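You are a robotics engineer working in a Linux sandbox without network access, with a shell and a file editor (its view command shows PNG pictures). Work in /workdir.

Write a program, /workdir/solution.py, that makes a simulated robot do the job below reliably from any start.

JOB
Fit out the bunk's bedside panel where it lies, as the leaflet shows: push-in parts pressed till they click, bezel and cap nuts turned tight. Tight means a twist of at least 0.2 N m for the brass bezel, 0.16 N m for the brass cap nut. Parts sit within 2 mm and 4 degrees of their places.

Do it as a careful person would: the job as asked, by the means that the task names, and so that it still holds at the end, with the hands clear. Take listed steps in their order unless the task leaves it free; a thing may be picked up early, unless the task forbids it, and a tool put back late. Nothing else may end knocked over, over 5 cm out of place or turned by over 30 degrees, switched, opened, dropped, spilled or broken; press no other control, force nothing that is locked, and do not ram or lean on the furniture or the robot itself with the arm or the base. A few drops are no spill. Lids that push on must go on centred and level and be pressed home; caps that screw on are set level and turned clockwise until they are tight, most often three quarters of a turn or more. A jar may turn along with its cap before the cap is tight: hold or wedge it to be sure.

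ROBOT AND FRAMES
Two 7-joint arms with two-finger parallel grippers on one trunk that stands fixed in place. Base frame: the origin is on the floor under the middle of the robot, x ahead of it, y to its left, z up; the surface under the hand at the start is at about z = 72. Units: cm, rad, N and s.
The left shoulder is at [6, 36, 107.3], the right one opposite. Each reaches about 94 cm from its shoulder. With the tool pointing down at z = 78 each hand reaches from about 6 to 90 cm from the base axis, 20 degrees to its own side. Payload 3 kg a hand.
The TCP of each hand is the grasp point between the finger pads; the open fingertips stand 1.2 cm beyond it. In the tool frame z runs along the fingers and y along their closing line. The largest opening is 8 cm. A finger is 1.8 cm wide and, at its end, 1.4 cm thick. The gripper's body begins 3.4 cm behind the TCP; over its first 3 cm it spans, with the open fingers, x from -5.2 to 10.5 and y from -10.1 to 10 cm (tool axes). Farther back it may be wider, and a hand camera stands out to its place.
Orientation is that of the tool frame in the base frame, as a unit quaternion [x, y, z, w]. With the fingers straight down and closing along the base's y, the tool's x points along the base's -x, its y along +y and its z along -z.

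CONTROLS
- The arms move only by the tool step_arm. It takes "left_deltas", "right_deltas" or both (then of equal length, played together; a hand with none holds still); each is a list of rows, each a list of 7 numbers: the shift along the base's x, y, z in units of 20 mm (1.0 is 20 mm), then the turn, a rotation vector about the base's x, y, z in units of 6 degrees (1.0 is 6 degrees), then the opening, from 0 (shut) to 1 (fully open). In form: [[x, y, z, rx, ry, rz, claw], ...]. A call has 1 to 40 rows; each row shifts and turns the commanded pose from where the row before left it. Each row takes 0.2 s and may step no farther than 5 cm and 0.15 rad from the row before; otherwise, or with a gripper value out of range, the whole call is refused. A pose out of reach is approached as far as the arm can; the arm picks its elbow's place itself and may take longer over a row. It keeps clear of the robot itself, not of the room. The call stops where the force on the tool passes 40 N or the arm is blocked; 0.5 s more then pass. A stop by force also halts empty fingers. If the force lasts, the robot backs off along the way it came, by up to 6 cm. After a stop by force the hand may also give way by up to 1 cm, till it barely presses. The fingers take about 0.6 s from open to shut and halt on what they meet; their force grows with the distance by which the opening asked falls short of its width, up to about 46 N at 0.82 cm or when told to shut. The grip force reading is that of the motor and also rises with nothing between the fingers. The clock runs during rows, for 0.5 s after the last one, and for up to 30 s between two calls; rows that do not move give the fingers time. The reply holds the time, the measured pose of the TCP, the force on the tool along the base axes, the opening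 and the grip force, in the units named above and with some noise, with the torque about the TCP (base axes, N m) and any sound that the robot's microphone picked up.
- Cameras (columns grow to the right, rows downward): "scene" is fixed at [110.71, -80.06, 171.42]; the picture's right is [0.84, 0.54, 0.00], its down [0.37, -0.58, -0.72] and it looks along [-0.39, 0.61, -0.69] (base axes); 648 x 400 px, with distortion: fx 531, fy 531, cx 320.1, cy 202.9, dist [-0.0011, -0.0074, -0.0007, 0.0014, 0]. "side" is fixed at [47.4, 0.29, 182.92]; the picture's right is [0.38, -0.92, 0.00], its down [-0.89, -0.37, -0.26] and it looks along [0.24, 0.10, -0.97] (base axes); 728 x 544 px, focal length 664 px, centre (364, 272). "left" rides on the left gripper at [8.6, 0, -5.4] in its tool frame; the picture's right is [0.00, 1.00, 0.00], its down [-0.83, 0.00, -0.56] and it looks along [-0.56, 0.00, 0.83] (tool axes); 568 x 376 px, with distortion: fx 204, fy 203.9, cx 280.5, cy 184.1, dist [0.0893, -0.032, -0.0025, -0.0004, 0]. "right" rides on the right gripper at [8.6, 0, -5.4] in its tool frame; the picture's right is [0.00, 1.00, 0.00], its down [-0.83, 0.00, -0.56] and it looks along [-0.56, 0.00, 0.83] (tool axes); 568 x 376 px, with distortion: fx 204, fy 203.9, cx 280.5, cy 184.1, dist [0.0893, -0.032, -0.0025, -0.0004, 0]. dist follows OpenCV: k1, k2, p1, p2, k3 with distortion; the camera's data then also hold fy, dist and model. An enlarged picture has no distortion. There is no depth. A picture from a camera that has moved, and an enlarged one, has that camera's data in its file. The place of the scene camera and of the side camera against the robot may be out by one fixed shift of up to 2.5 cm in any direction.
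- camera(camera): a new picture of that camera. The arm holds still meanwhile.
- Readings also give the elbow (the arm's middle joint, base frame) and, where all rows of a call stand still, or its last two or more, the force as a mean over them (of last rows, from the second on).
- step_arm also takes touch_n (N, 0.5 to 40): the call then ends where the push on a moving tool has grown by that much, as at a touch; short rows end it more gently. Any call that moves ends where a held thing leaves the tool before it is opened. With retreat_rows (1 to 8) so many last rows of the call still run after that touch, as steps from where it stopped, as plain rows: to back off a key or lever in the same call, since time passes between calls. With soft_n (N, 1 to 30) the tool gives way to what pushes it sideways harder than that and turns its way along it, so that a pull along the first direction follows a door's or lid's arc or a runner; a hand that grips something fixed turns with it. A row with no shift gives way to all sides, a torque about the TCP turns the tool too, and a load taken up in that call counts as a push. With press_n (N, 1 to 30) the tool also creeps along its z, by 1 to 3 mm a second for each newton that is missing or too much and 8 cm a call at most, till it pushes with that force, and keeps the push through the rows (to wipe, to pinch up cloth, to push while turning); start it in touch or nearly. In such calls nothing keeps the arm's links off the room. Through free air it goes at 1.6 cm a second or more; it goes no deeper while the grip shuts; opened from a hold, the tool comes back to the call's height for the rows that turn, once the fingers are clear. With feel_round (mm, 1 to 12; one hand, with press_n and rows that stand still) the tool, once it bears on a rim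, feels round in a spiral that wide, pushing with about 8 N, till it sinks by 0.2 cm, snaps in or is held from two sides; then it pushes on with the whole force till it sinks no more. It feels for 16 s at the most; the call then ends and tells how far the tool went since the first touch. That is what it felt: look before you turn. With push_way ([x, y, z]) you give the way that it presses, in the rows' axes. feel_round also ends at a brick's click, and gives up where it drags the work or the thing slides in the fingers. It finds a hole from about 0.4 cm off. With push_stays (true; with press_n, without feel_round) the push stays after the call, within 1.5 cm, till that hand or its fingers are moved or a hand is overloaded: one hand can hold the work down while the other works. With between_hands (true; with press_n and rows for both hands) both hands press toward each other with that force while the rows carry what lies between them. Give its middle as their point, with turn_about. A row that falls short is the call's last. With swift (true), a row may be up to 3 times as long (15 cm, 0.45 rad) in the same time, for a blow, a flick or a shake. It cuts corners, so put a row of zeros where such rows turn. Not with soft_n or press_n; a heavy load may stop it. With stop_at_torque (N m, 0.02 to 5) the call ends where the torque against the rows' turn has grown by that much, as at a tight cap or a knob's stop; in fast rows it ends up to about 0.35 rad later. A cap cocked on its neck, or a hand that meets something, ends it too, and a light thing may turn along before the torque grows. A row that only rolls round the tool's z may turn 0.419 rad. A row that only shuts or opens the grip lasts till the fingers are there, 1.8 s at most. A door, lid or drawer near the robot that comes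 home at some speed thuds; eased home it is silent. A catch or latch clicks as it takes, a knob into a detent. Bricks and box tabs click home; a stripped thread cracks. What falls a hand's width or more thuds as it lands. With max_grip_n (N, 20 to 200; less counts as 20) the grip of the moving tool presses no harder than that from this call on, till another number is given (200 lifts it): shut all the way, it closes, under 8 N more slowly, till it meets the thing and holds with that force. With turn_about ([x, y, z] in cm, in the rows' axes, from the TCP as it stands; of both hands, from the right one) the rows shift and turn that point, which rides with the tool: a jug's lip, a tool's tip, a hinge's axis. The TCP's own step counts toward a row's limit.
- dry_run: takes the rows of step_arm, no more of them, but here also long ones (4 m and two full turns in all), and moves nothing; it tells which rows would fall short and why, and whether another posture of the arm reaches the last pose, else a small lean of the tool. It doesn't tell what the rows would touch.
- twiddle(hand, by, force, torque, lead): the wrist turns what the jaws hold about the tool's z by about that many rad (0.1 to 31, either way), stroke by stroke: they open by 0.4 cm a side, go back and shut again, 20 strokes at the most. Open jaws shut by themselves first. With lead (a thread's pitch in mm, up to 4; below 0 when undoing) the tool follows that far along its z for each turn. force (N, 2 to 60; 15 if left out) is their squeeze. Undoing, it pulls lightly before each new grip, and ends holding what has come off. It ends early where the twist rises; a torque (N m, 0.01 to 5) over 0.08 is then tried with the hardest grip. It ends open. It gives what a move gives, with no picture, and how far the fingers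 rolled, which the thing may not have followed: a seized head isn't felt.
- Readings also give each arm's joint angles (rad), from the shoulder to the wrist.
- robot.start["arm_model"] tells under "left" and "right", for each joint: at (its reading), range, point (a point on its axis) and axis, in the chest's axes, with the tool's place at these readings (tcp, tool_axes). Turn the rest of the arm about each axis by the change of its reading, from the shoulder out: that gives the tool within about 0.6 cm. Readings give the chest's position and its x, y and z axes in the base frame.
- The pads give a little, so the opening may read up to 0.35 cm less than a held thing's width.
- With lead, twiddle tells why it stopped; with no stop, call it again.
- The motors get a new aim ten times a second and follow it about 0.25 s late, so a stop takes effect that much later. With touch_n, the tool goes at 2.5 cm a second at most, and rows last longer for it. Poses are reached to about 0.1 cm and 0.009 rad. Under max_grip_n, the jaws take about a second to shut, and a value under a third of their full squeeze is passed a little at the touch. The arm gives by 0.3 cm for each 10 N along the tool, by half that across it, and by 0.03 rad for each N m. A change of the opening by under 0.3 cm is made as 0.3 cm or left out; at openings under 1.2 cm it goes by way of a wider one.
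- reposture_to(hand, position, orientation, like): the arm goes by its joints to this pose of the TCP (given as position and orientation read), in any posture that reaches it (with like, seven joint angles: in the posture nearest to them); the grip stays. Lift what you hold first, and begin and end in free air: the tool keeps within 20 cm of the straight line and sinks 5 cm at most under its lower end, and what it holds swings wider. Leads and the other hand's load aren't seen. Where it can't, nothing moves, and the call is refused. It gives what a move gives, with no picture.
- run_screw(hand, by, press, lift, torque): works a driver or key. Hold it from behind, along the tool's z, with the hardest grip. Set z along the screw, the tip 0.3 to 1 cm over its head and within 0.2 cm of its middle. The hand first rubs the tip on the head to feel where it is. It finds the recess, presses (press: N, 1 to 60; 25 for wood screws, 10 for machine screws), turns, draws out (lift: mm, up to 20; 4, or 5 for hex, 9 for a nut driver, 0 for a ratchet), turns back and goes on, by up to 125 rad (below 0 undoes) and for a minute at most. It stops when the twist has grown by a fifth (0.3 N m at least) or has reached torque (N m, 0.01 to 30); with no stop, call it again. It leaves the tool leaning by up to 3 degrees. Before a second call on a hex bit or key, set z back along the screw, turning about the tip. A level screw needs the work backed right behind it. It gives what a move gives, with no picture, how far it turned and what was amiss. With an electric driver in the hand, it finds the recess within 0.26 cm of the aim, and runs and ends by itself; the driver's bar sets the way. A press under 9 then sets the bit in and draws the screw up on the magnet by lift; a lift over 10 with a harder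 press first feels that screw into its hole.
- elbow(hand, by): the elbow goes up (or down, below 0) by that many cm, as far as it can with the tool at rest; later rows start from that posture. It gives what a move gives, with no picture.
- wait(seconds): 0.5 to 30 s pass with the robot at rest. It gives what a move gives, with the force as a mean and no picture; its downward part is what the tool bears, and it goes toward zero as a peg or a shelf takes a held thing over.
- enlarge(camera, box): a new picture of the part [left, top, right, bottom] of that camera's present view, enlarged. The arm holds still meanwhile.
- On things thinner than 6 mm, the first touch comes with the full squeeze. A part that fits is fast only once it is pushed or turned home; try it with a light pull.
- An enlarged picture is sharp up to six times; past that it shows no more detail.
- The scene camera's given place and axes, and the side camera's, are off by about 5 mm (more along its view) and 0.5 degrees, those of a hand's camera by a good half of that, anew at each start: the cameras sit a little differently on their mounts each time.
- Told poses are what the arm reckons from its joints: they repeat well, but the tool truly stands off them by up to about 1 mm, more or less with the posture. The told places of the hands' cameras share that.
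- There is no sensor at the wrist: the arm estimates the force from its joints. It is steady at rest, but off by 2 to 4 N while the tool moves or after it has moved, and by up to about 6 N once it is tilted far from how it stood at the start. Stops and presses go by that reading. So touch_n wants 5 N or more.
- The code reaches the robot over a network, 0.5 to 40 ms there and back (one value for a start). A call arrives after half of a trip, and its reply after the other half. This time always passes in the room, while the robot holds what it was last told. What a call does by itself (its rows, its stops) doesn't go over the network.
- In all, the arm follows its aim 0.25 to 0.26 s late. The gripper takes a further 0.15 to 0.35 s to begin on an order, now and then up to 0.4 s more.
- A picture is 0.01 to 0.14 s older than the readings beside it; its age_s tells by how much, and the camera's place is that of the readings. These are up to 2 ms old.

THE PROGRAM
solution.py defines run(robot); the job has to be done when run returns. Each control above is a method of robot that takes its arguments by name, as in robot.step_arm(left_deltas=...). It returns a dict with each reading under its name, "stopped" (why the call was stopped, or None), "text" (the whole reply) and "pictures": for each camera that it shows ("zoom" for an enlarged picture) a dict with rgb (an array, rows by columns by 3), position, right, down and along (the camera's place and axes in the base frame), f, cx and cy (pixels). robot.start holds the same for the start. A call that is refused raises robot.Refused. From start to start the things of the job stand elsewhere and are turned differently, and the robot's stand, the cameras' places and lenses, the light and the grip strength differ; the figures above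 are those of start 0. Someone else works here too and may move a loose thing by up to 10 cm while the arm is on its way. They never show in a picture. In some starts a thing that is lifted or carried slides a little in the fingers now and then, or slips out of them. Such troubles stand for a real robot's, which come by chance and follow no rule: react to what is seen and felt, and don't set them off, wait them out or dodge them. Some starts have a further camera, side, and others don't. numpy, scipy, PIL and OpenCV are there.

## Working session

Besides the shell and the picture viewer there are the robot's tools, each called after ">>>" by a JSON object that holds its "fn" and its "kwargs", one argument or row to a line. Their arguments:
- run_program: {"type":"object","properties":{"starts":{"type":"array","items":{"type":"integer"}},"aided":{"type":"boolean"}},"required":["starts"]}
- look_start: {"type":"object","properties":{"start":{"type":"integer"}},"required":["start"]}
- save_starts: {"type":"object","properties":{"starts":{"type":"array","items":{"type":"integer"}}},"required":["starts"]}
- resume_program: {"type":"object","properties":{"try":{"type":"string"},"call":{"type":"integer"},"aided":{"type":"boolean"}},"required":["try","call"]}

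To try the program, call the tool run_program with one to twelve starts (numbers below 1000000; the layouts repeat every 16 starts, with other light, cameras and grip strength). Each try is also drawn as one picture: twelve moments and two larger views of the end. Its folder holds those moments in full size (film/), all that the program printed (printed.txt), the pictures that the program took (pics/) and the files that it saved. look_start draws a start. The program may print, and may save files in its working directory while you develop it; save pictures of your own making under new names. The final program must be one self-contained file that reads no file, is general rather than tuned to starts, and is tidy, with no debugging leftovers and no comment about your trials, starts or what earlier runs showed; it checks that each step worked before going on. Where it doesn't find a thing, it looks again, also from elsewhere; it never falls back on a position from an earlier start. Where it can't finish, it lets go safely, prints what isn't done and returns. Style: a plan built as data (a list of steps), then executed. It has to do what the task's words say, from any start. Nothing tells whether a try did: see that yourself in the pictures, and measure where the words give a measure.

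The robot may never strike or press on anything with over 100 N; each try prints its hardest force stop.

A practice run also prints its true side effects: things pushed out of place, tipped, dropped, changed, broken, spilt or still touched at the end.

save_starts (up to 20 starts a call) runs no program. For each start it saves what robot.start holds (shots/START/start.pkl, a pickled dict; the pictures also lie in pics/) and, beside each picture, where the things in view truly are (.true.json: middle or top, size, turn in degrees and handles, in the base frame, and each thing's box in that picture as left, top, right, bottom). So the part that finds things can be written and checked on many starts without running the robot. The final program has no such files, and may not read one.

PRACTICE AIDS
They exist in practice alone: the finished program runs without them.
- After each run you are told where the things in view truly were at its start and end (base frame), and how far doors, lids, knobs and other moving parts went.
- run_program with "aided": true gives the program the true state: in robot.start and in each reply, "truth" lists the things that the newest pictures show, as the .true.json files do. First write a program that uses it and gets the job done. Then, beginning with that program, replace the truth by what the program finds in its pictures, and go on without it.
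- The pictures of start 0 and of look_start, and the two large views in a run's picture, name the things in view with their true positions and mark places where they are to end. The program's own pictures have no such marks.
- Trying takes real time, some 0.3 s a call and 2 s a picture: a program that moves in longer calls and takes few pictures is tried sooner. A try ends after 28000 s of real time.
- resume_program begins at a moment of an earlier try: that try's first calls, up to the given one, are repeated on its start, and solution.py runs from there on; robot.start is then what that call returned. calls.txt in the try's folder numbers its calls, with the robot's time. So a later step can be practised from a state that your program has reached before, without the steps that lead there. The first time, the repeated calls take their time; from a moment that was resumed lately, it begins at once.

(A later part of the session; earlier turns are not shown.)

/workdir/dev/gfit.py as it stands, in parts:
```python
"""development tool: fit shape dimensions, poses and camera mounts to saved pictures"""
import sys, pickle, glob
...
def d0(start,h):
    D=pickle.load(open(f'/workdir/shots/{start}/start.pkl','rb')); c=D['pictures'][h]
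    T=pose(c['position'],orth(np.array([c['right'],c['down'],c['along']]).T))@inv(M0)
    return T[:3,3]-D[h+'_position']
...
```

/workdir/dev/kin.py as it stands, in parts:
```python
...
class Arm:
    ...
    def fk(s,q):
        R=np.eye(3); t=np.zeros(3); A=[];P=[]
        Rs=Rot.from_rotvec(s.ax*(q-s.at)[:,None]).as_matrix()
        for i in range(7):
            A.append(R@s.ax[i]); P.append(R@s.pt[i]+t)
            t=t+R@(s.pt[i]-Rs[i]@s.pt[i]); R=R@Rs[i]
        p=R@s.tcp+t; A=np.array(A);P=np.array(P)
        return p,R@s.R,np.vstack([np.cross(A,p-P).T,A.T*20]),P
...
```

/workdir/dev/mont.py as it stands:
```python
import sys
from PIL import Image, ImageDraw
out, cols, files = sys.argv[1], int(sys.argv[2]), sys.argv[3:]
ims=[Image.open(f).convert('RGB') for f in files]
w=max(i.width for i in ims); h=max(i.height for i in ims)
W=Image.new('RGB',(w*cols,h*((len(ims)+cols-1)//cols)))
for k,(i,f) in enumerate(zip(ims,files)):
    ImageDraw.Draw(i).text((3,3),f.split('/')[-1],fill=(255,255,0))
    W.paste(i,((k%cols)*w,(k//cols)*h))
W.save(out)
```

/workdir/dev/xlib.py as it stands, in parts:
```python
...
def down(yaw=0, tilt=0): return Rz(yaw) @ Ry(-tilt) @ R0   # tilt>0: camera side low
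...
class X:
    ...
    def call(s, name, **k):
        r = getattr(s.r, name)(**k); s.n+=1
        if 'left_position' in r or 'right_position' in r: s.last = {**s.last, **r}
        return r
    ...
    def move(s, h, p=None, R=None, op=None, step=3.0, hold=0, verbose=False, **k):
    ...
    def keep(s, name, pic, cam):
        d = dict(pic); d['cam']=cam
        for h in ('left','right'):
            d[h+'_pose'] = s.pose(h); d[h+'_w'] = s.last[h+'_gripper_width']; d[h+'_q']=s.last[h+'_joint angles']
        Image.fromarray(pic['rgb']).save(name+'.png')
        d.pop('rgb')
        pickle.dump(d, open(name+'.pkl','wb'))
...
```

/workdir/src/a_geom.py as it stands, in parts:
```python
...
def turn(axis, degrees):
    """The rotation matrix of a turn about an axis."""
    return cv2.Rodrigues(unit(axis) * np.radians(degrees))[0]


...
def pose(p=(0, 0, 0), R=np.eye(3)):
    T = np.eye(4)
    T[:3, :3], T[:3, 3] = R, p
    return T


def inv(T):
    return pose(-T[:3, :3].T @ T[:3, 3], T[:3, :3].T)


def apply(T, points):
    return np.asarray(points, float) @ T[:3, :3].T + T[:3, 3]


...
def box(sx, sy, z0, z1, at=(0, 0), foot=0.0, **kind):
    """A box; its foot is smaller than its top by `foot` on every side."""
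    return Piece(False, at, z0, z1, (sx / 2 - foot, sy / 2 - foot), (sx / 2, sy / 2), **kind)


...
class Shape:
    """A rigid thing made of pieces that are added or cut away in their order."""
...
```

View /tmp/a.png

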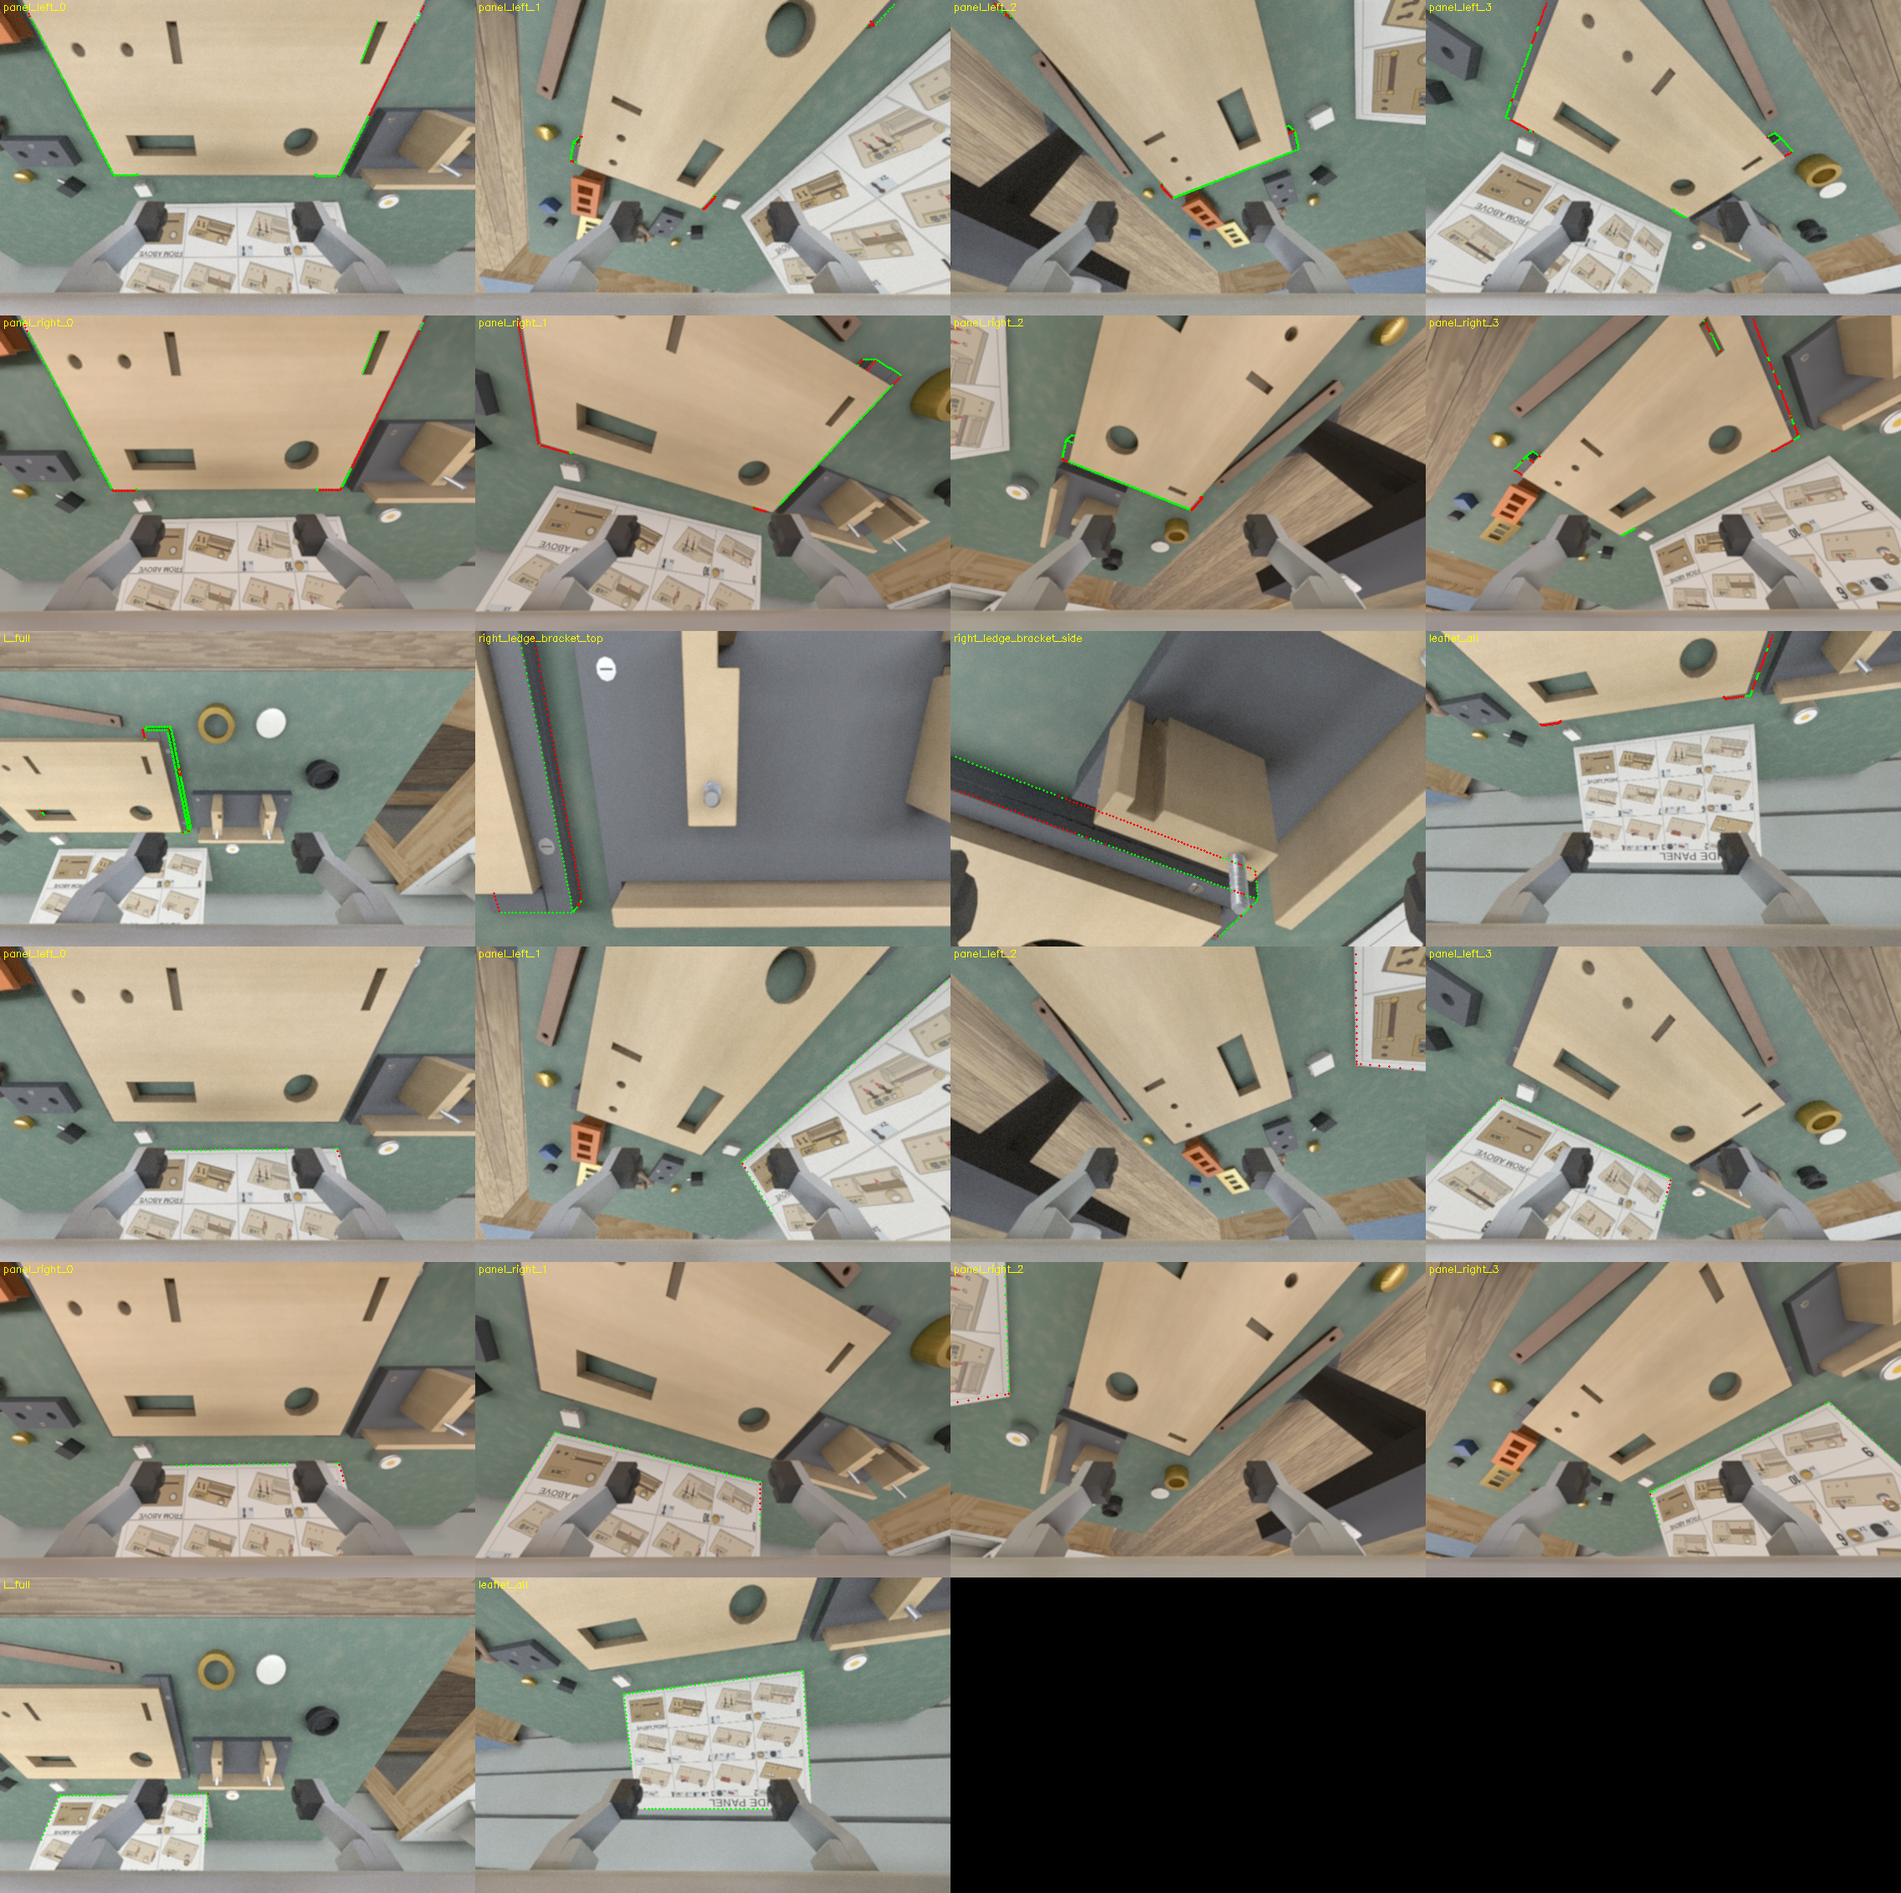

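```bash
cd /workdir/dev; cat > g_lay.py <<'EOF'
from gfit import *
YC=[6.5,16.5,6.5,-8.5,6.5,-8.5,-13.5,6.5,1.5,-8.5,-3.5,-3.5,-3.5,-3.5,-3.5,1.5]
ims=[]
for s in range(16):
    D=pickle.load(open(f'/workdir/shots/{s}/start.pkl','rb')); c=D['pictures']['scene']
    T=pose(c['position'],np.array([c['right'],c['down'],c['along']]).T); im=c['rgb'].copy()
    for sh,To in ((Shape(box(.05,42.5,0,30),spacing=1),pose([94,YC[s]+2,72],turn(Y,28))),(Shape(box(5,9,0,1.8),spacing=1),pose([80,YC[s]-29.5,72])),(Shape(box(22,36,-.1,0),spacing=1),pose([72,YC[s],75.2]))):
        q=apply(inv(T),apply(To,sh.points)); uv=q[:,:2]/q[:,2:]*c['f']+[c['cx'],c['cy']]
        for u in uv: cv2.circle(im,tuple(np.round(u).astype(int)),0,(255,0,0),-1)
    im=im[80:,150:].copy(); cv2.putText(im,str(s),(3,14),0,.5,(255,255,0)); ims.append(cv2.resize(im,(498,320)))
Image.fromarray(np.vstack([np.hstack(ims[i:i+4]) for i in range(0,16,4)])).save('/tmp/a.png')
EOF
python g_lay.py
```

```text
(no output)
```

View /tmp/a.png

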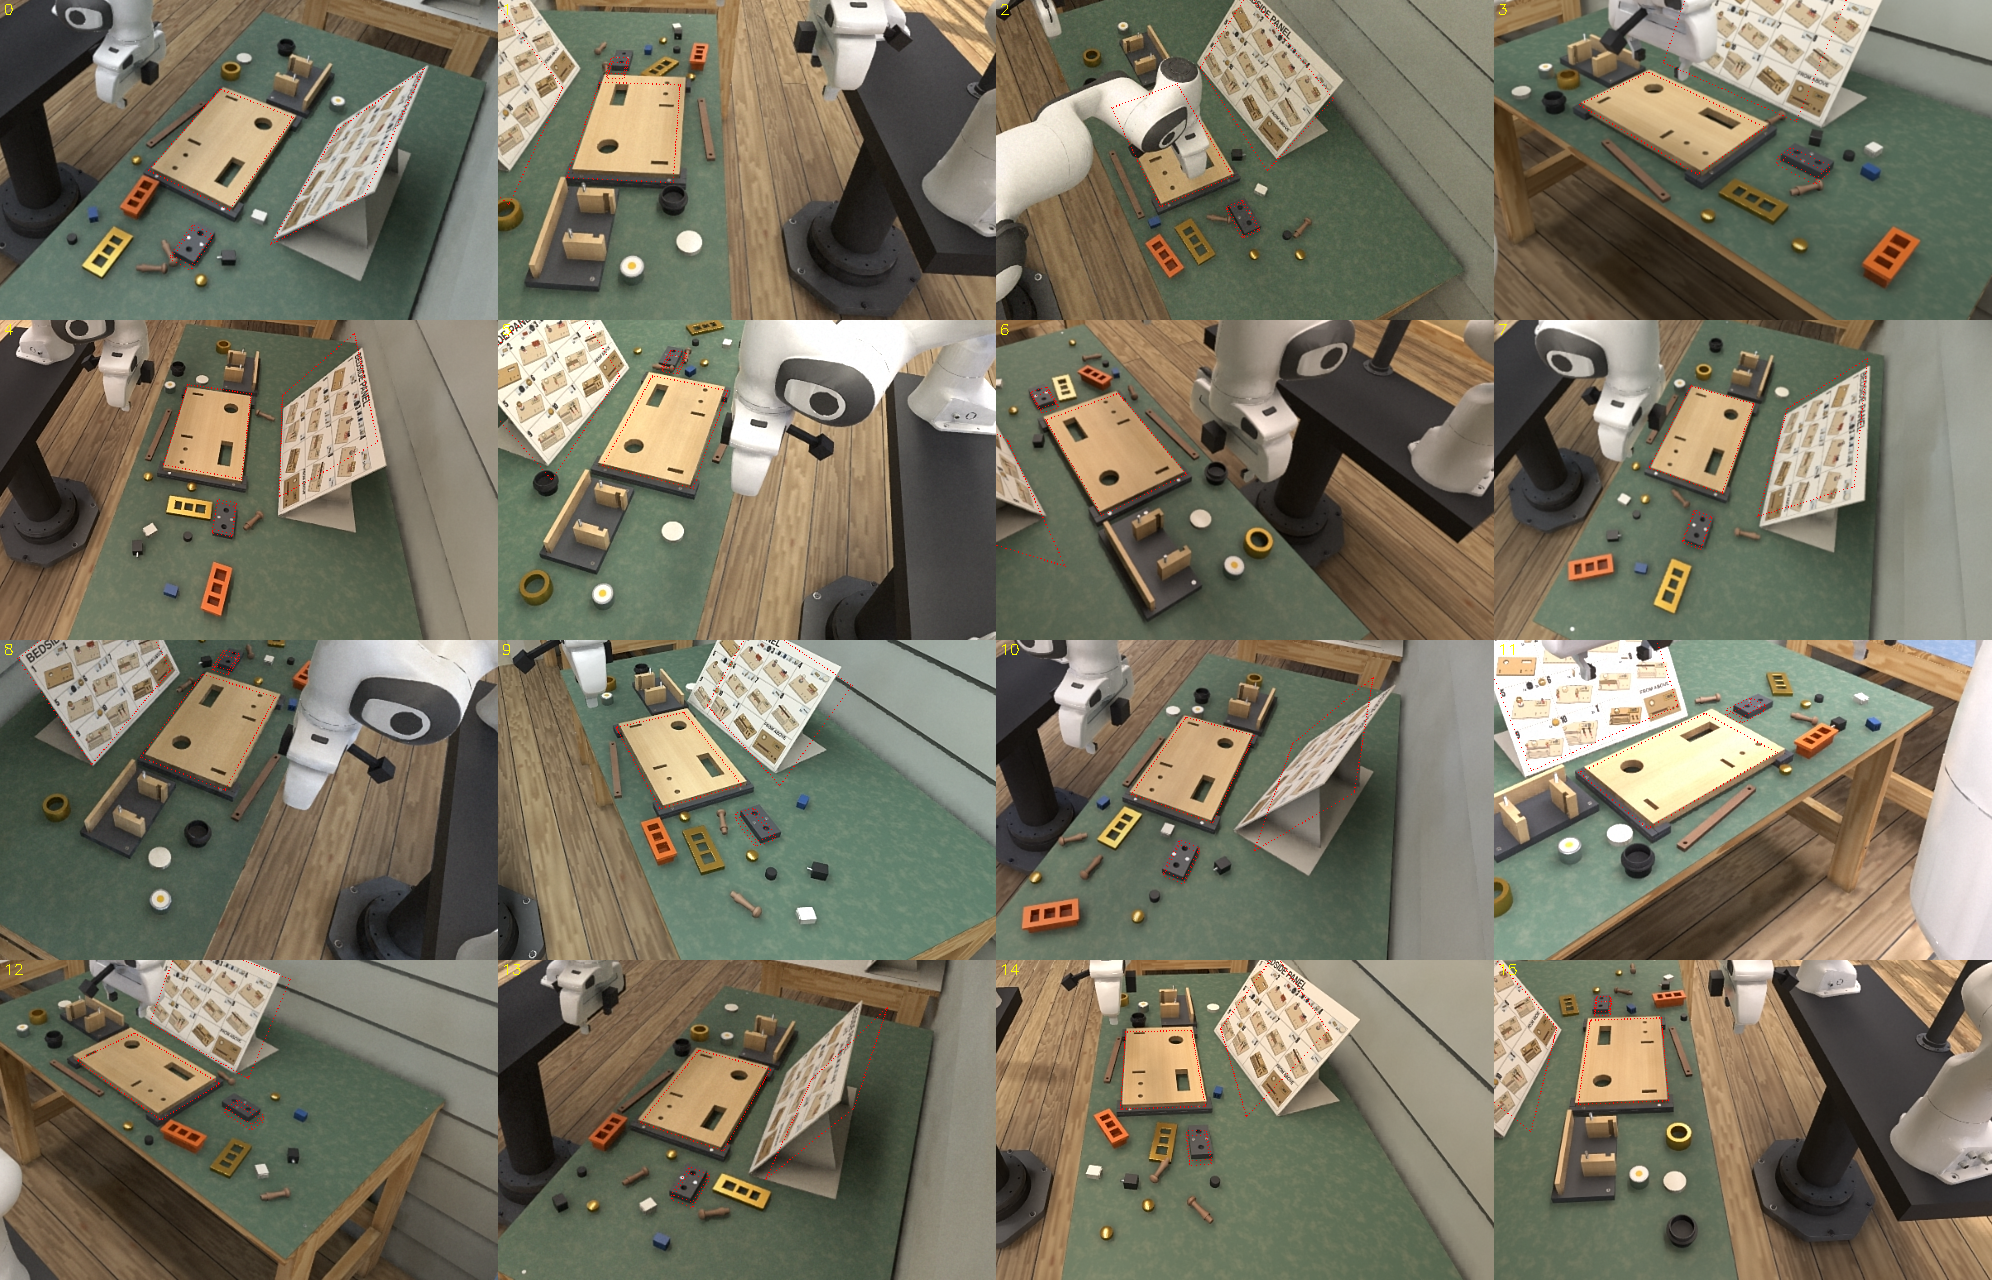

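```bash
cd /workdir; python - <<'EOF'
import pickle,glob,numpy as np,sys
sys.path.insert(0,'dev')
np.set_printoptions(precision=3,suppress=True,linewidth=170)
from kin import Arm
from scipy.spatial.transform import Rotation as Rot
d=pickle.load(open('shots/0/start.pkl','rb'))
print(d.keys())
for h in ('left','right'):
    m=d['arm_model'][h]
    print(h,{k:np.array(v) for k,v in m.items()})
    A=Arm(m)
    p,R,J,P=A.fk(np.zeros(7)); print('zero',p,R,P,J[3:].T/20,sep='\n')
seen=set()
for f in sorted(glob.glob('runs/00[345]_start0/*.pkl')):
    e=pickle.load(open(f,'rb'))
    for h in ('left','right'):
        q=tuple(np.round(e[h+'_q'],2))
        if q in seen: continue
        seen.add(q); p,R=e[h+'_pose']
        if len(seen)%2: print(h[0],p,R[:,2],np.array(q))
for s in range(16):
    d=pickle.load(open(f'shots/{s}/start.pkl','rb')); print(s,d['left_position'],d['right_position'],d['left_orientation'],d['right_orientation'],d['chest position'])
EOF
```

```text
dict_keys(['stopped', 'text', 'clock', 'left_position', 'left_orientation', 'left_contact_force', 'left_wrist_torque', 'left_gripper_width', 'left_grasp_force', 'left_joint angles', 'left_elbow', 'right_position', 'right_orientation', 'right_contact_force', 'right_wrist_torque', 'right_gripper_width', 'right_grasp_force', 'right_joint angles', 'right_elbow', 'chest position', 'chest axes', 'pictures', 'arm_model'])
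left {'at': array([ 0.008, -0.265,  0.086,  2.507,  0.029,  0.899,  0.073]), 'range': array([[-2.862,  2.862],
       [-1.728,  1.728],
       [-2.862,  2.862],
       [ 0.105,  3.037],
       [-2.862,  2.862],
       [-0.576,  3.124],
       [-3.648,  2.077]]), 'point': array([[ 6.  , 36.  ,  0.  ],
       [ 6.  , 36.  ,  0.  ],
       [-2.27, 36.07, 30.5 ],
       [ 5.65, 35.29, 32.65],
       [40.73, 32.48, 15.21],
       [40.73, 32.48, 15.21],
       [49.51, 31.83,  4.51]]), 'axis': array([[ 0.   ,  0.   , -1.   ],
       [ 0.008,  1.   ,  0.   ],
       [ 0.262, -0.002, -0.965],
       [ 0.091,  0.996,  0.022],
       [-0.781,  0.057,  0.622],
       [ 0.073,  0.997, -0.   ],
       [-0.   ,  0.   ,  1.   ]]), 'slides': array([False, False, False, False, False, False, False]), 'tcp': array([49.51, 31.83, -5.49]), 'tool_axes': array([[-1.,  0., -0.],
       [ 0.,  1., -0.],
       [ 0., -0., -1.]])}
zero
[ -2.813  36.003 198.   ]
[[ 1.  0. -0.]
 [-0.  1.  0.]
 [ 0. -0.  1.]]
[[  6.     36.    107.3  ]
 [  6.     36.    107.3  ]
 [  6.005  36.003 138.901]
 [ 14.248  35.995 138.901]
 [  5.992  36.003 177.3  ]
 [  5.992  36.003 177.3  ]
 [ -2.813  36.    188.   ]]
[[ 0.  0. -1.]
 [ 0.  1.  0.]
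 [ 0.  0. -1.]
 [ 0.  1. -0.]
 [ 0. -0. -1.]
 [ 0.  1. -0.]
 [ 0. -0. -1.]]
right {'at': array([ 0.386,  0.174,  0.066,  2.105, -0.016,  0.862,  0.462]), 'range': array([[-2.862,  2.862],
       [-1.728,  1.728],
       [-2.862,  2.862],
       [ 0.105,  3.037],
       [-2.862,  2.862],
       [-0.576,  3.124],
       [-3.648,  2.077]]), 'point': array([[  6.  , -36.  ,   0.  ],
       [  6.  , -36.  ,   0.  ],
       [ 11.07, -33.94,  31.12],
       [ 18.37, -30.39,  29.7 ],
       [ 49.36, -15.14,  10.99],
       [ 49.36, -15.14,  10.99],
       [ 57.25, -11.23,   0.29]]), 'axis': array([[ 0.   ,  0.   ,  1.   ],
       [-0.376,  0.927,  0.   ],
       [ 0.16 ,  0.065,  0.985],
       [-0.436,  0.9  ,  0.011],
       [ 0.68 ,  0.338, -0.65 ],
       [-0.445,  0.896, -0.   ],
       [ 0.001,  0.   , -1.   ]]), 'slides': array([False, False, False, False, False, False, False]), 'tcp': array([ 57.26, -11.23,  -9.71]), 'tool_axes': array([[-1.   ,  0.001, -0.001],
       [ 0.001,  1.   ,  0.   ],
       [ 0.001,  0.   , -1.   ]])}
zero
[ -2.815 -36.004 198.01 ]
[[ 1.  0.  0.]
 [-0.  1. -0.]
 [-0.  0.  1.]]
[[  6.    -36.    107.3  ]
 [  6.    -36.    107.3  ]
 [  6.002 -35.999 138.898]
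 [ 14.243 -36.002 138.901]
 [  5.987 -35.998 177.305]
 [  5.987 -35.998 177.305]
 [ -2.812 -36.003 188.01 ]]
[[ 0.  0.  1.]
 [ 0.  1.  0.]
 [-0. -0.  1.]
 [ 0.  1.  0.]
 [ 0. -0.  1.]
 [ 0.  1.  0.]
 [ 0. -0.  1.]]
l [59.99 36.01 94.99] [ 0.  0. -1.] [-0.04  0.14  0.04  2.23 -0.01  0.77  0.  ]
l [51.05 33.92 79.49] [ 0.004  0.    -1.   ] [-0.    0.32  0.04  2.54 -0.04  0.28  0.08]
l [67.11 33.9  85.61] [ 0.     0.002 -1.   ] [-0.01  0.49  0.04  1.99 -0.04  0.67  0.06]
l [55.04 36.08 97.96] [-0.002 -0.012 -1.   ] [-0.14 -0.04  0.14  2.38  0.03  0.81 -0.03]
r [ 86.36 -30.46  82.62] [-0.004 -0.    -1.   ] [ 0.08  1.37 -0.03  0.47  0.03  1.31  0.06]
r [ 65.25 -28.77  82.98] [-0.004  0.006 -1.   ] [ 0.14  0.51 -0.02  2.04  0.03  0.6   0.1 ]
r [ 85.48 -23.5   82.58] [-0.006 -0.004 -1.   ] [ 0.16  1.35 -0.01  0.51  0.01  1.29  0.15]
r [ 65.44 -36.36  82.81] [ 0.004  0.002 -1.   ] [ 0.02  0.51 -0.03  2.05  0.03  0.58 -0.02]
l [86.68 38.02 87.09] [ 0.  0. -1.] [-0.03  1.28  0.02  0.52 -0.02  1.34 -0.02]
l [84.5  43.49 90.84] [ 0.    -0.002 -1.   ] [-0.1   1.02  0.01  0.9  -0.    1.22 -0.09]
l [76.29 53.13 85.89] [-0.002 -0.002 -1.   ] [-0.22  0.79 -0.02  1.44  0.02  0.91 -0.25]
r [ 55.99 -19.71  79.6 ] [ 0.004  0.    -1.   ] [ 0.33  0.44 -0.01  2.29  0.01  0.4   0.31]
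l [51.14 42.59 78.64] [ 0.002  0.    -1.   ] [-0.14  0.35 -0.    2.52  0.    0.27 -0.15]
l [72.3  39.93 86.71] [ 0.008 -0.002 -1.   ] [-0.24  0.61  0.2   1.76 -0.16  0.78 -1.01]
r [81.36 -9.15 78.89] [ 0.004 -0.002 -1.   ] [ 0.34  1.31 -0.    0.67  0.    1.16  0.34]
r [ 57.93 -34.58  78.61] [ 0.004  0.    -1.   ] [ 0.06  0.46 -0.03  2.31  0.04  0.37 -0.  ]
l [55.1  40.06 97.98] [ 0.01  -0.002 -1.   ] [ 0.03 -0.04 -0.12  2.38 -0.    0.8  -0.08]
r [62.38  7.   84.94] [ 0.002  0.004 -1.   ] [ 0.83  0.77 -0.22  1.53  0.21  0.86  0.54]
r [60.79 -3.04 85.01] [-0.004  0.01  -1.   ] [ 0.77  0.58 -0.24  1.87  0.22  0.72  0.4 ]
r [ 85.52 -22.97  85.48] [-0.002  0.002 -1.   ] [ 0.23  1.28 -0.19  0.58  0.19  1.3   0.12]
r [ 55.33 -34.06  78.94] [-0.003 -0.002 -1.   ] [ 0.1   0.4  -0.05  2.4   0.06  0.35 -1.3 ]
r [ 61.82 -27.37  78.97] [-0.002 -0.002 -1.   ] [-0.23  0.57  0.36  2.13 -0.41  0.5  -2.98]
l [ 60.02  22.01 100.07] [-0.001 -0.642 -0.767] [ 0.15  0.12 -0.07  2.17  0.88  1.   -2.04]
r [59.93 -9.83 99.95] [ 0.004 -0.001 -1.   ] [-0.74  0.98  1.52  1.89 -1.02  1.35 -3.64]
r [ 60.03  -9.98 100.09] [ 0.001 -0.004 -1.   ] [ 0.18  0.23  0.29  1.96 -0.08  0.96 -1.07]
r [ 55.08 -39.95  98.05] [-0.008 -0.006 -1.   ] [ 0.26 -0.04 -0.34  2.37 -0.03  0.82 -0.06]
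l [74.46  4.77 89.53] [ 0.002 -0.004 -1.   ] [ 0.23  0.86  0.29  1.25 -0.25  1.06 -0.5 ]
l [68.84  3.55 91.57] [ 0.01  -0.003 -1.   ] [ 0.48  0.65 -0.    1.54  0.    0.95  1.18]
r [73.57  7.05 89.48] [ 0.    -0.002 -1.   ] [ 0.54  1.14  0.07  0.72 -0.07  1.29  0.59]
r [73.75  7.76 89.46] [-0.     0.002 -1.   ] [ 0.54  1.28  0.11  0.46 -0.11  1.41  0.2 ]
r [68.74 10.61 91.58] [ 0.007  0.002 -1.   ] [ 0.73  0.96 -0.16  1.    0.13  1.19  1.29]
r [ 81.53 -31.    84.86] [-0.004  0.004 -1.   ] [ 0.23  0.95 -0.24  1.22  0.24  1.01 -0.04]
r [58.49  0.06 87.8 ] [-0.003 -0.006 -1.   ] [ 0.63  0.51 -0.03  1.88  0.02  0.76 -0.89]
r [59.93 -6.08 98.02] [ 0.489  0.586 -0.647] [ 0.47  0.2   0.09  2.17  1.87  0.24 -2.1 ]
r [ 60.    -6.01 102.04] [ 0.002  0.644 -0.765] [ 0.1   0.19  0.3   2.07  0.87  0.8  -1.78]
l [60.01  6.   98.01] [ 0.007 -0.966 -0.258] [-0.05  0.37  0.31  2.1   1.52  1.12 -2.42]
r [55.34 -9.89 92.04] [ 0.    -0.003 -1.   ] [ 0.21  0.25  0.28  2.18 -0.1   0.73 -1.02]
r [59.92 -6.04 97.99] [ 0.005  0.966 -0.259] [-0.11  0.38  0.38  2.1   1.5   1.1  -2.42]
r [ 56.74 -36.3   92.04] [ 0.003 -0.    -1.   ] [-0.3   0.12  0.3   2.37 -0.05  0.67 -1.53]
r [60.08 -5.99 97.92] [-0.006  0.966 -0.257] [-0.43  0.47  0.73  2.09  1.38  0.98 -2.39]
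l [83.4  38.61 92.03] [ 0.004  0.001 -1.   ] [ 0.03  0.91 -0.1   1.07  0.08  1.16 -1.63]
l [60.07  5.9  97.99] [ 0.002 -0.966 -0.258] [ 0.16  0.36  0.09  2.09  1.57  1.19 -2.42]
l [75.9  43.42 92.06] [ 0.006 -0.002 -1.   ] [ 0.18  0.66 -0.35  1.55  0.26  0.97 -0.26]
l [60.04  5.98 98.  ] [ 0.003 -0.966 -0.257] [ 0.19  0.36  0.05  2.09  1.57  1.2  -2.42]
l [67.65 53.07 92.01] [ 0.  0. -1.] [-0.21  0.45 -0.07  1.86  0.04  0.84 -0.3 ]
l [60.    6.   98.02] [-0.001 -0.967 -0.255] [-0.23  0.4   0.52  2.1   1.46  1.06 -2.42]
r [ 63.37 -19.82  92.04] [-0.     0.003 -1.   ] [ 0.27  0.33  0.    2.04  0.    0.77 -1.39]
r [60.03 -5.98 98.03] [ 0.002  0.966 -0.258] [ 0.06  0.36  0.19  2.09  1.55  1.17 -2.42]
l [58.65 42.64 92.02] [ 0.005 -0.006 -1.   ] [-0.19  0.17  0.06  2.29 -0.01  0.68 -1.35]
l [60.06  5.97 97.99] [-0.002 -0.967 -0.256] [-0.23  0.41  0.52  2.09  1.46  1.07 -2.41]
r [ 65.39 -34.55  92.  ] [ 0.001  0.001 -1.   ] [-0.02  0.33  0.05  2.05 -0.02  0.77 -1.56]
r [60.1  -6.   97.91] [-0.     0.966 -0.257] [-0.09  0.38  0.35  2.09  1.5   1.12 -2.41]
0 [49.51, 31.83, 101.81] [57.26, -11.23, 97.59] [0.0, 1.0, 0.0, 0.0] [0.0, 1.0, 0.0, 0.0] [0.0, 0.0, 107.3]
1 [38.51, 36.09, 100.77] [53.64, -0.86, 99.15] [0.0, 1.0, 0.0, 0.0] [0.0, 1.0, 0.0, 0.0] [-0.01, 0.0, 107.3]
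2 [49.27, 32.14, 107.13] [65.09, -11.41, 99.46] [-0.001, 1.0, -0.001, 0.0] [0.001, 1.0, 0.0, 0.001] [0.0, 0.0, 107.31]
3 [48.02, 23.75, 97.24] [54.41, -22.18, 98.76] [0.0, 1.0, 0.0, 0.0] [0.001, 1.0, 0.0, -0.001] [-0.01, 0.01, 107.29]
4 [51.78, 36.88, 99.05] [53.64, -10.0, 100.03] [-0.003, 1.0, -0.002, 0.0] [0.0, 1.0, 0.0, 0.0] [-0.01, -0.0, 107.31]
5 [48.68, 20.19, 98.35] [59.9, -21.67, 103.66] [0.001, 1.0, -0.001, 0.0] [0.0, 1.0, 0.0, 0.0] [-0.01, 0.01, 107.31]
6 [63.78, 20.86, 97.68] [56.47, -24.75, 101.87] [0.0, 1.0, 0.0, 0.0] [0.0, 1.0, 0.0, 0.0] [-0.0, -0.01, 107.3]
7 [48.42, 30.49, 107.05] [64.51, -23.02, 106.77] [0.0, 1.0, 0.0, -0.001] [0.0, 1.0, 0.0, 0.0] [0.01, -0.0, 107.31]
8 [46.25, 29.29, 97.74] [68.58, -11.09, 103.94] [0.0, 1.0, 0.0, 0.0] [0.0, 1.0, 0.0, 0.0] [0.02, -0.0, 107.3]
9 [57.99, 20.84, 103.83] [48.22, -21.89, 106.09] [0.0, 1.0, 0.0, 0.0] [0.0, 1.0, 0.0, 0.0] [-0.02, -0.01, 107.31]
10 [59.8, 31.72, 105.01] [61.47, -29.58, 100.35] [0.0, 1.0, 0.0, 0.0] [0.0, 1.0, 0.0, 0.0] [0.01, -0.0, 107.3]
11 [61.83, 19.72, 107.55] [48.3, -24.66, 101.88] [0.0, 1.0, 0.0, 0.0] [0.0, 1.0, 0.0, 0.0] [0.01, -0.0, 107.31]
12 [63.26, 21.86, 105.79] [55.04, -18.75, 107.64] [0.0, 1.0, 0.0, 0.0] [0.001, 1.0, 0.0, 0.0] [-0.0, 0.01, 107.31]
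13 [52.91, 26.89, 106.22] [49.72, -18.82, 99.39] [0.0, 1.0, 0.0, 0.0] [0.002, 1.0, 0.0, 0.0] [0.01, 0.0, 107.31]
14 [53.22, 22.66, 104.18] [61.2, -14.14, 99.31] [0.0, 1.0, -0.001, 0.001] [-0.001, 1.0, 0.0, 0.001] [-0.01, 0.01, 107.29]
15 [48.48, 21.25, 100.15] [62.2, -23.77, 97.42] [0.0, 1.0, 0.0, 0.0] [0.0, 1.0, 0.0, 0.0] [0.0, -0.0, 107.32]
```

```bash
cd /workdir; cat > dev/e4.py <<'EOF'
def run(robot):
    t0=time.time()
    x = X(robot)
    YC=[6.5,16.5,6.5,-8.5,6.5,-8.5,-13.5,6.5,1.5,-8.5,-3.5,-3.5,-3.5,-3.5,-3.5,1.5]
    yc=[t for p in robot.start['truth'] for t in [p] if t['name']=='ledge board'][0]['centre'][1]-32
    def full(h,name):
        r=x.call('enlarge', camera=h, box=[0,0,568,376]); x.keep(name, r['pictures']['zoom'],h)
    x.move('left',[45,52,100],down(0))
    for h,sg in (('right',-1),('left',1)):
        sh=np.array([6,36*sg])
        az=np.degrees(np.arctan2(yc-sh[1],66))
        for k,(yaw,tilt,z) in enumerate(((az+sg*70,15,92),(az,-15,96),(az-sg*60,10,90),(az-sg*125,-10,94))):
            p=np.array([70,yc])-sh; p=sh+p*min(1,72/np.linalg.norm(p))
            x.move(h,[*p,z],down(yaw,tilt),hold=2,step=4); full(h,f'cal_{h}_{k}')
        for k,y in enumerate((-5,20,45)):
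            x.move(h,[70,sg*y,100],down(-sg*90 if k<0 else 0,-15),hold=2,step=4); full(h,f'sur_{h}_{k}')
        x.move(h,[45,52*sg,100],down(0))
    print('real',time.time()-t0, time.strftime('%X'), x.last['clock'])
EOF
cat dev/xlib.py dev/e4.py > solution.py
```

```text
(no output)
```

>>> {"fn": "run_program", "kwargs": {
  "starts": [1,3,6,11],
  "aided": true
}}

```text
start 1: the program ran to its end; ended at 47 s after 31 calls; force stops 0; side effects: none; picture: runs/006_start1/film.png
truly, at the start (base frame, cm): opal lens middle [58.5, 49.0, 72.6], turned -79.0 degrees; ledge board middle [83.4, 48.5, 74.9], turned -90.0 degrees; book bar middle [55.5, 16.1, 72.5], turned -84.0 degrees; light can middle [61.8, 40.4, 73.9], turned -118.0 degrees; lamp module middle [67.8, 55.6, 73.4], turned 9.0 degrees; brass bezel middle [93.2, 45.5, 73.5], turned 28.0 degrees; mounting frame middle [57.5, -14.7, 73.7], turned 84.0 degrees; rocker insert middle [65.1, -35.4, 72.8], turned 107.0 degrees; charging insert middle [73.0, -19.3, 73.0], turned 87.0 degrees; dimmer insert middle [64.4, -29.3, 73.2], turned -94.0 degrees; switch cover middle [68.6, -9.4, 72.6], turned -122.0 degrees; dimmer knob middle [64.3, -20.4, 72.8], turned 38.0 degrees; left ledge bracket middle [75.9, 53.5, 76.7], turned -90.0 degrees; brass cap nut middle [69.0, -25.6, 72.9], turned -91.0 degrees; right ledge bracket middle [75.9, 43.5, 76.7], turned -90.0 degrees; brass cap nut middle [59.7, -4.9, 72.9], turned -109.0 degrees
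truly, at the end (base frame, cm): opal lens middle [58.5, 49.0, 72.6], turned -79.0 degrees; ledge board middle [83.4, 48.5, 74.9], turned -90.0 degrees; book bar middle [55.5, 16.1, 72.5], turned -84.0 degrees; light can middle [61.8, 40.4, 73.9], turned -118.0 degrees; lamp module middle [67.8, 55.6, 73.4], turned 9.0 degrees; brass bezel middle [93.2, 45.5, 73.5], turned 28.0 degrees; mounting frame middle [57.5, -14.7, 73.7], turned 84.0 degrees; rocker insert middle [65.1, -35.4, 72.8], turned 107.0 degrees; charging insert middle [73.0, -19.3, 73.0], turned 87.0 degrees; dimmer insert middle [64.4, -29.3, 73.2], turned -94.0 degrees; switch cover middle [68.6, -9.4, 72.6], turned -122.0 degrees; dimmer knob middle [64.3, -20.4, 72.8], turned 38.0 degrees; left ledge bracket middle [75.9, 53.5, 76.7], turned -90.0 degrees; brass cap nut middle [69.0, -25.6, 72.9], turned -91.0 degrees; right ledge bracket middle [75.9, 43.5, 76.7], turned -90.0 degrees; brass cap nut middle [59.7, -4.9, 72.9], turned -109.0 degrees
  pos err right [-2.79  1.43 -2.02]
  pos err left [-0.13  3.53 -0.97]
real 42.812156677246094 10:10:10 47.5

start 3: the program ran to its end; ended at 49 s after 31 calls; force stops 0; side effects: none; picture: runs/006_start3/film.png
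truly, at the start (base frame, cm): opal lens middle [56.2, 27.2, 72.6], turned 78.0 degrees; ledge board middle [83.4, 23.5, 74.9], turned -90.0 degrees; book bar middle [54.8, -14.4, 72.5], turned 79.0 degrees; light can middle [57.8, 15.5, 73.9], turned -173.0 degrees; lamp module middle [66.1, 30.7, 73.4], turned -17.0 degrees; brass bezel middle [67.3, 22.8, 73.5], turned -81.0 degrees; mounting frame middle [65.9, -60.9, 73.7], turned -1.0 degrees; rocker insert middle [92.7, -45.9, 72.8], turned -9.0 degrees; charging insert middle [85.2, -48.8, 73.0], turned -100.0 degrees; dimmer insert middle [88.2, -35.2, 73.2], turned -159.0 degrees; switch cover middle [63.3, -36.9, 72.6], turned -87.0 degrees; dimmer knob middle [87.5, -43.2, 72.8], turned -88.0 degrees; left ledge bracket middle [75.9, 28.5, 76.7], turned -90.0 degrees; brass cap nut middle [59.3, -49.0, 72.9], turned -91.0 degrees; right ledge bracket middle [75.9, 18.5, 76.7], turned -90.0 degrees; brass cap nut middle [54.3, -33.8, 72.9], turned 109.0 degrees
truly, at the end (base frame, cm): opal lens middle [56.2, 27.2, 72.6], turned 78.0 degrees; ledge board middle [83.4, 23.5, 74.9], turned -90.0 degrees; book bar middle [54.8, -14.4, 72.5], turned 79.0 degrees; light can middle [57.8, 15.5, 73.9], turned -173.0 degrees; lamp module middle [66.1, 30.7, 73.4], turned -17.0 degrees; brass bezel middle [67.3, 22.8, 73.5], turned -81.0 degrees; mounting frame middle [65.9, -60.9, 73.7], turned -1.0 degrees; rocker insert middle [92.7, -45.9, 72.8], turned -9.0 degrees; charging insert middle [85.2, -48.8, 73.0], turned -100.0 degrees; dimmer insert middle [88.2, -35.2, 73.2], turned -159.0 degrees; switch cover middle [63.3, -36.9, 72.6], turned -87.0 degrees; dimmer knob middle [87.5, -43.2, 72.8],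 turned -88.0 degrees; left ledge bracket middle [75.9, 28.5, 76.7], turned -90.0 degrees; brass cap nut middle [59.3, -49.0, 72.9], turned -91.0 degrees; right ledge bracket middle [75.9, 18.5, 76.7], turned -90.0 degrees; brass cap nut middle [54.3, -33.8, 72.9], turned 109.0 degrees
  pos err right [-0.14 -3.21 -1.38]
  pos err left [-1.69  0.08 -2.09]
real 44.78895568847656 10:10:11 49.0

start 6: the program ran to its end; ended at 50 s after 31 calls; force stops 0; side effects: none; picture: runs/006_start6/film.png
truly, at the start (base frame, cm): opal lens middle [64.3, 16.3, 72.6], turned 153.0 degrees; ledge board middle [83.4, 18.5, 74.9], turned -90.0 degrees; book bar middle [55.2, -10.4, 72.5], turned -86.0 degrees; light can middle [54.2, 8.3, 73.9], turned -56.0 degrees; lamp module middle [65.6, 29.3, 73.4], turned -40.0 degrees; brass bezel middle [57.7, 27.6, 73.5], turned -98.0 degrees; mounting frame middle [63.1, -41.9, 73.7], turned -68.0 degrees; rocker insert middle [89.5, -56.0, 72.8], turned -111.0 degrees; charging insert middle [56.0, -42.2, 73.0], turned 77.0 degrees; dimmer insert middle [86.6, -25.6, 73.2], turned 62.0 degrees; switch cover middle [72.7, -43.8, 72.6], turned -100.0 degrees; dimmer knob middle [56.3, -49.0, 72.8], turned -178.0 degrees; left ledge bracket middle [75.9, 23.5, 76.7], turned -90.0 degrees; brass cap nut middle [89.0, -41.0, 72.9], turned -131.0 degrees; right ledge bracket middle [75.9, 13.5, 76.7], turned -90.0 degrees; brass cap nut middle [60.8, -66.4, 72.9], turned -38.0 degrees
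truly, at the end (base frame, cm): opal lens middle [64.3, 16.3, 72.6], turned 153.0 degrees; ledge board middle [83.4, 18.5, 74.9], turned -90.0 degrees; book bar middle [55.2, -10.4, 72.5], turned -86.0 degrees; light can middle [54.2, 8.3, 73.9], turned -56.0 degrees; lamp module middle [65.6, 29.3, 73.4], turned -40.0 degrees; brass bezel middle [57.7, 27.6, 73.5], turned -98.0 degrees; mounting frame middle [63.1, -41.9, 73.7], turned -68.0 degrees; rocker insert middle [89.5, -56.0, 72.8], turned -111.0 degrees; charging insert middle [56.0, -42.2, 73.0], turned 77.0 degrees; dimmer insert middle [86.6, -25.6, 73.2], turned 62.0 degrees; switch cover middle [72.7, -43.8, 72.6], turned -100.0 degrees; dimmer knob middle [56.3, -49.0, 72.8], turned -178.0 degrees; left ledge bracket middle [75.9, 23.5, 76.7], turned -90.0 degrees; brass cap nut middle [89.0, -41.0, 72.9], turned -131.0 degrees; right ledge bracket middle [75.9, 13.5, 76.7], turned -90.0 degrees; brass cap nut middle [60.8, -66.4, 72.9], turned -38.0 degrees
  pos err right [-0.08 -3.52 -1.21]
  pos err left [-2.41 -0.93 -1.99]
real 44.06626892089844 10:10:11 49.8

start 11: the program ran to its end; ended at 50 s after 31 calls; force stops 0; side effects: none; picture: runs/006_start11/film.png
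truly, at the start (base frame, cm): opal lens middle [64.6, 19.3, 72.6], turned -106.0 degrees; ledge board middle [83.4, 28.5, 74.9], turned -90.0 degrees; book bar middle [56.9, 2.1, 72.5], turned -81.0 degrees; light can middle [56.5, 21.4, 73.9], turned 80.0 degrees; lamp module middle [66.2, 28.6, 73.4], turned -56.0 degrees; brass bezel middle [65.4, 43.2, 73.5], turned 24.0 degrees; mounting frame middle [59.6, -30.5, 73.7], turned -86.0 degrees; rocker insert middle [64.9, -56.6, 72.8], turned -16.0 degrees; charging insert middle [56.0, -47.9, 73.0], turned -21.0 degrees; dimmer insert middle [61.1, -40.8, 73.2], turned -97.0 degrees; switch cover middle [83.8, -47.5, 72.6], turned -41.0 degrees; dimmer knob middle [72.0, -48.9, 72.8], turned 174.0 degrees; left ledge bracket middle [75.9, 33.5, 76.7], turned -90.0 degrees; brass cap nut middle [57.8, -18.3, 72.9], turned -15.0 degrees; right ledge bracket middle [75.9, 23.5, 76.7], turned -90.0 degrees; brass cap nut middle [72.2, -43.6, 72.9], turned -16.0 degrees
truly, at the end (base frame, cm): opal lens middle [64.6, 19.3, 72.6], turned -106.0 degrees; ledge board middle [83.4, 28.5, 74.9], turned -90.0 degrees; book bar middle [56.9, 2.1, 72.5], turned -81.0 degrees; light can middle [56.5, 21.4, 73.9], turned 80.0 degrees; lamp module middle [66.2, 28.6, 73.4], turned -56.0 degrees; brass bezel middle [65.4, 43.2, 73.5], turned 24.0 degrees; mounting frame middle [59.6, -30.5, 73.7], turned -86.0 degrees; rocker insert middle [64.9, -56.6, 72.8], turned -16.0 degrees; charging insert middle [56.0, -47.9, 73.0], turned -21.0 degrees; dimmer insert middle [61.1, -40.8, 73.2], turned -97.0 degrees; switch cover middle [83.8, -47.5, 72.6], turned -41.0 degrees; dimmer knob middle [72.0, -48.9, 72.8], turned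 174.0 degrees; left ledge bracket middle [75.9, 33.5, 76.7], turned -90.0 degrees; brass cap nut middle [57.8, -18.3, 72.9], turned -15.0 degrees; right ledge bracket middle [75.9, 23.5, 76.7], turned -90.0 degrees; brass cap nut middle [72.2, -43.6, 72.9], turned -16.0 degrees
  pos err right [-0.16 -2.73 -1.91]
  pos err left [-1.08  1.1  -2.16]
real 44.80920910835266 10:10:12 50.3
```

```bash
ls /workdir/runs
```

```text
001_start0
003_start0
004_start0
005_start0
006_start1
006_start11
006_start3
006_start6
```

```bash
cd /workdir; R=runs/006_start3; python dev/mont.py /tmp/m1.png 4 $R/cal_right_?.png $R/cal_left_?.png $R/sur_right_?.png $R/sur_left_?.png; cat $R/calls.txt | cut -c1-150 | head -12; cat runs/006_start1/printed.txt
```

```text
1 2.6 s step_arm
2 4.9 s step_arm
3 4.9 s enlarge
4 8.0 s step_arm
5 8.0 s enlarge
6 10.8 s step_arm
7 10.9 s enlarge
8 13.7 s step_arm
9 13.7 s enlarge
10 17.4 s step_arm
11 17.4 s enlarge
12 19.9 s step_arm
  pos err right [-2.79  1.43 -2.02]
  pos err left [-0.13  3.53 -0.97]
real 42.812156677246094 10:10:10 47.5
```

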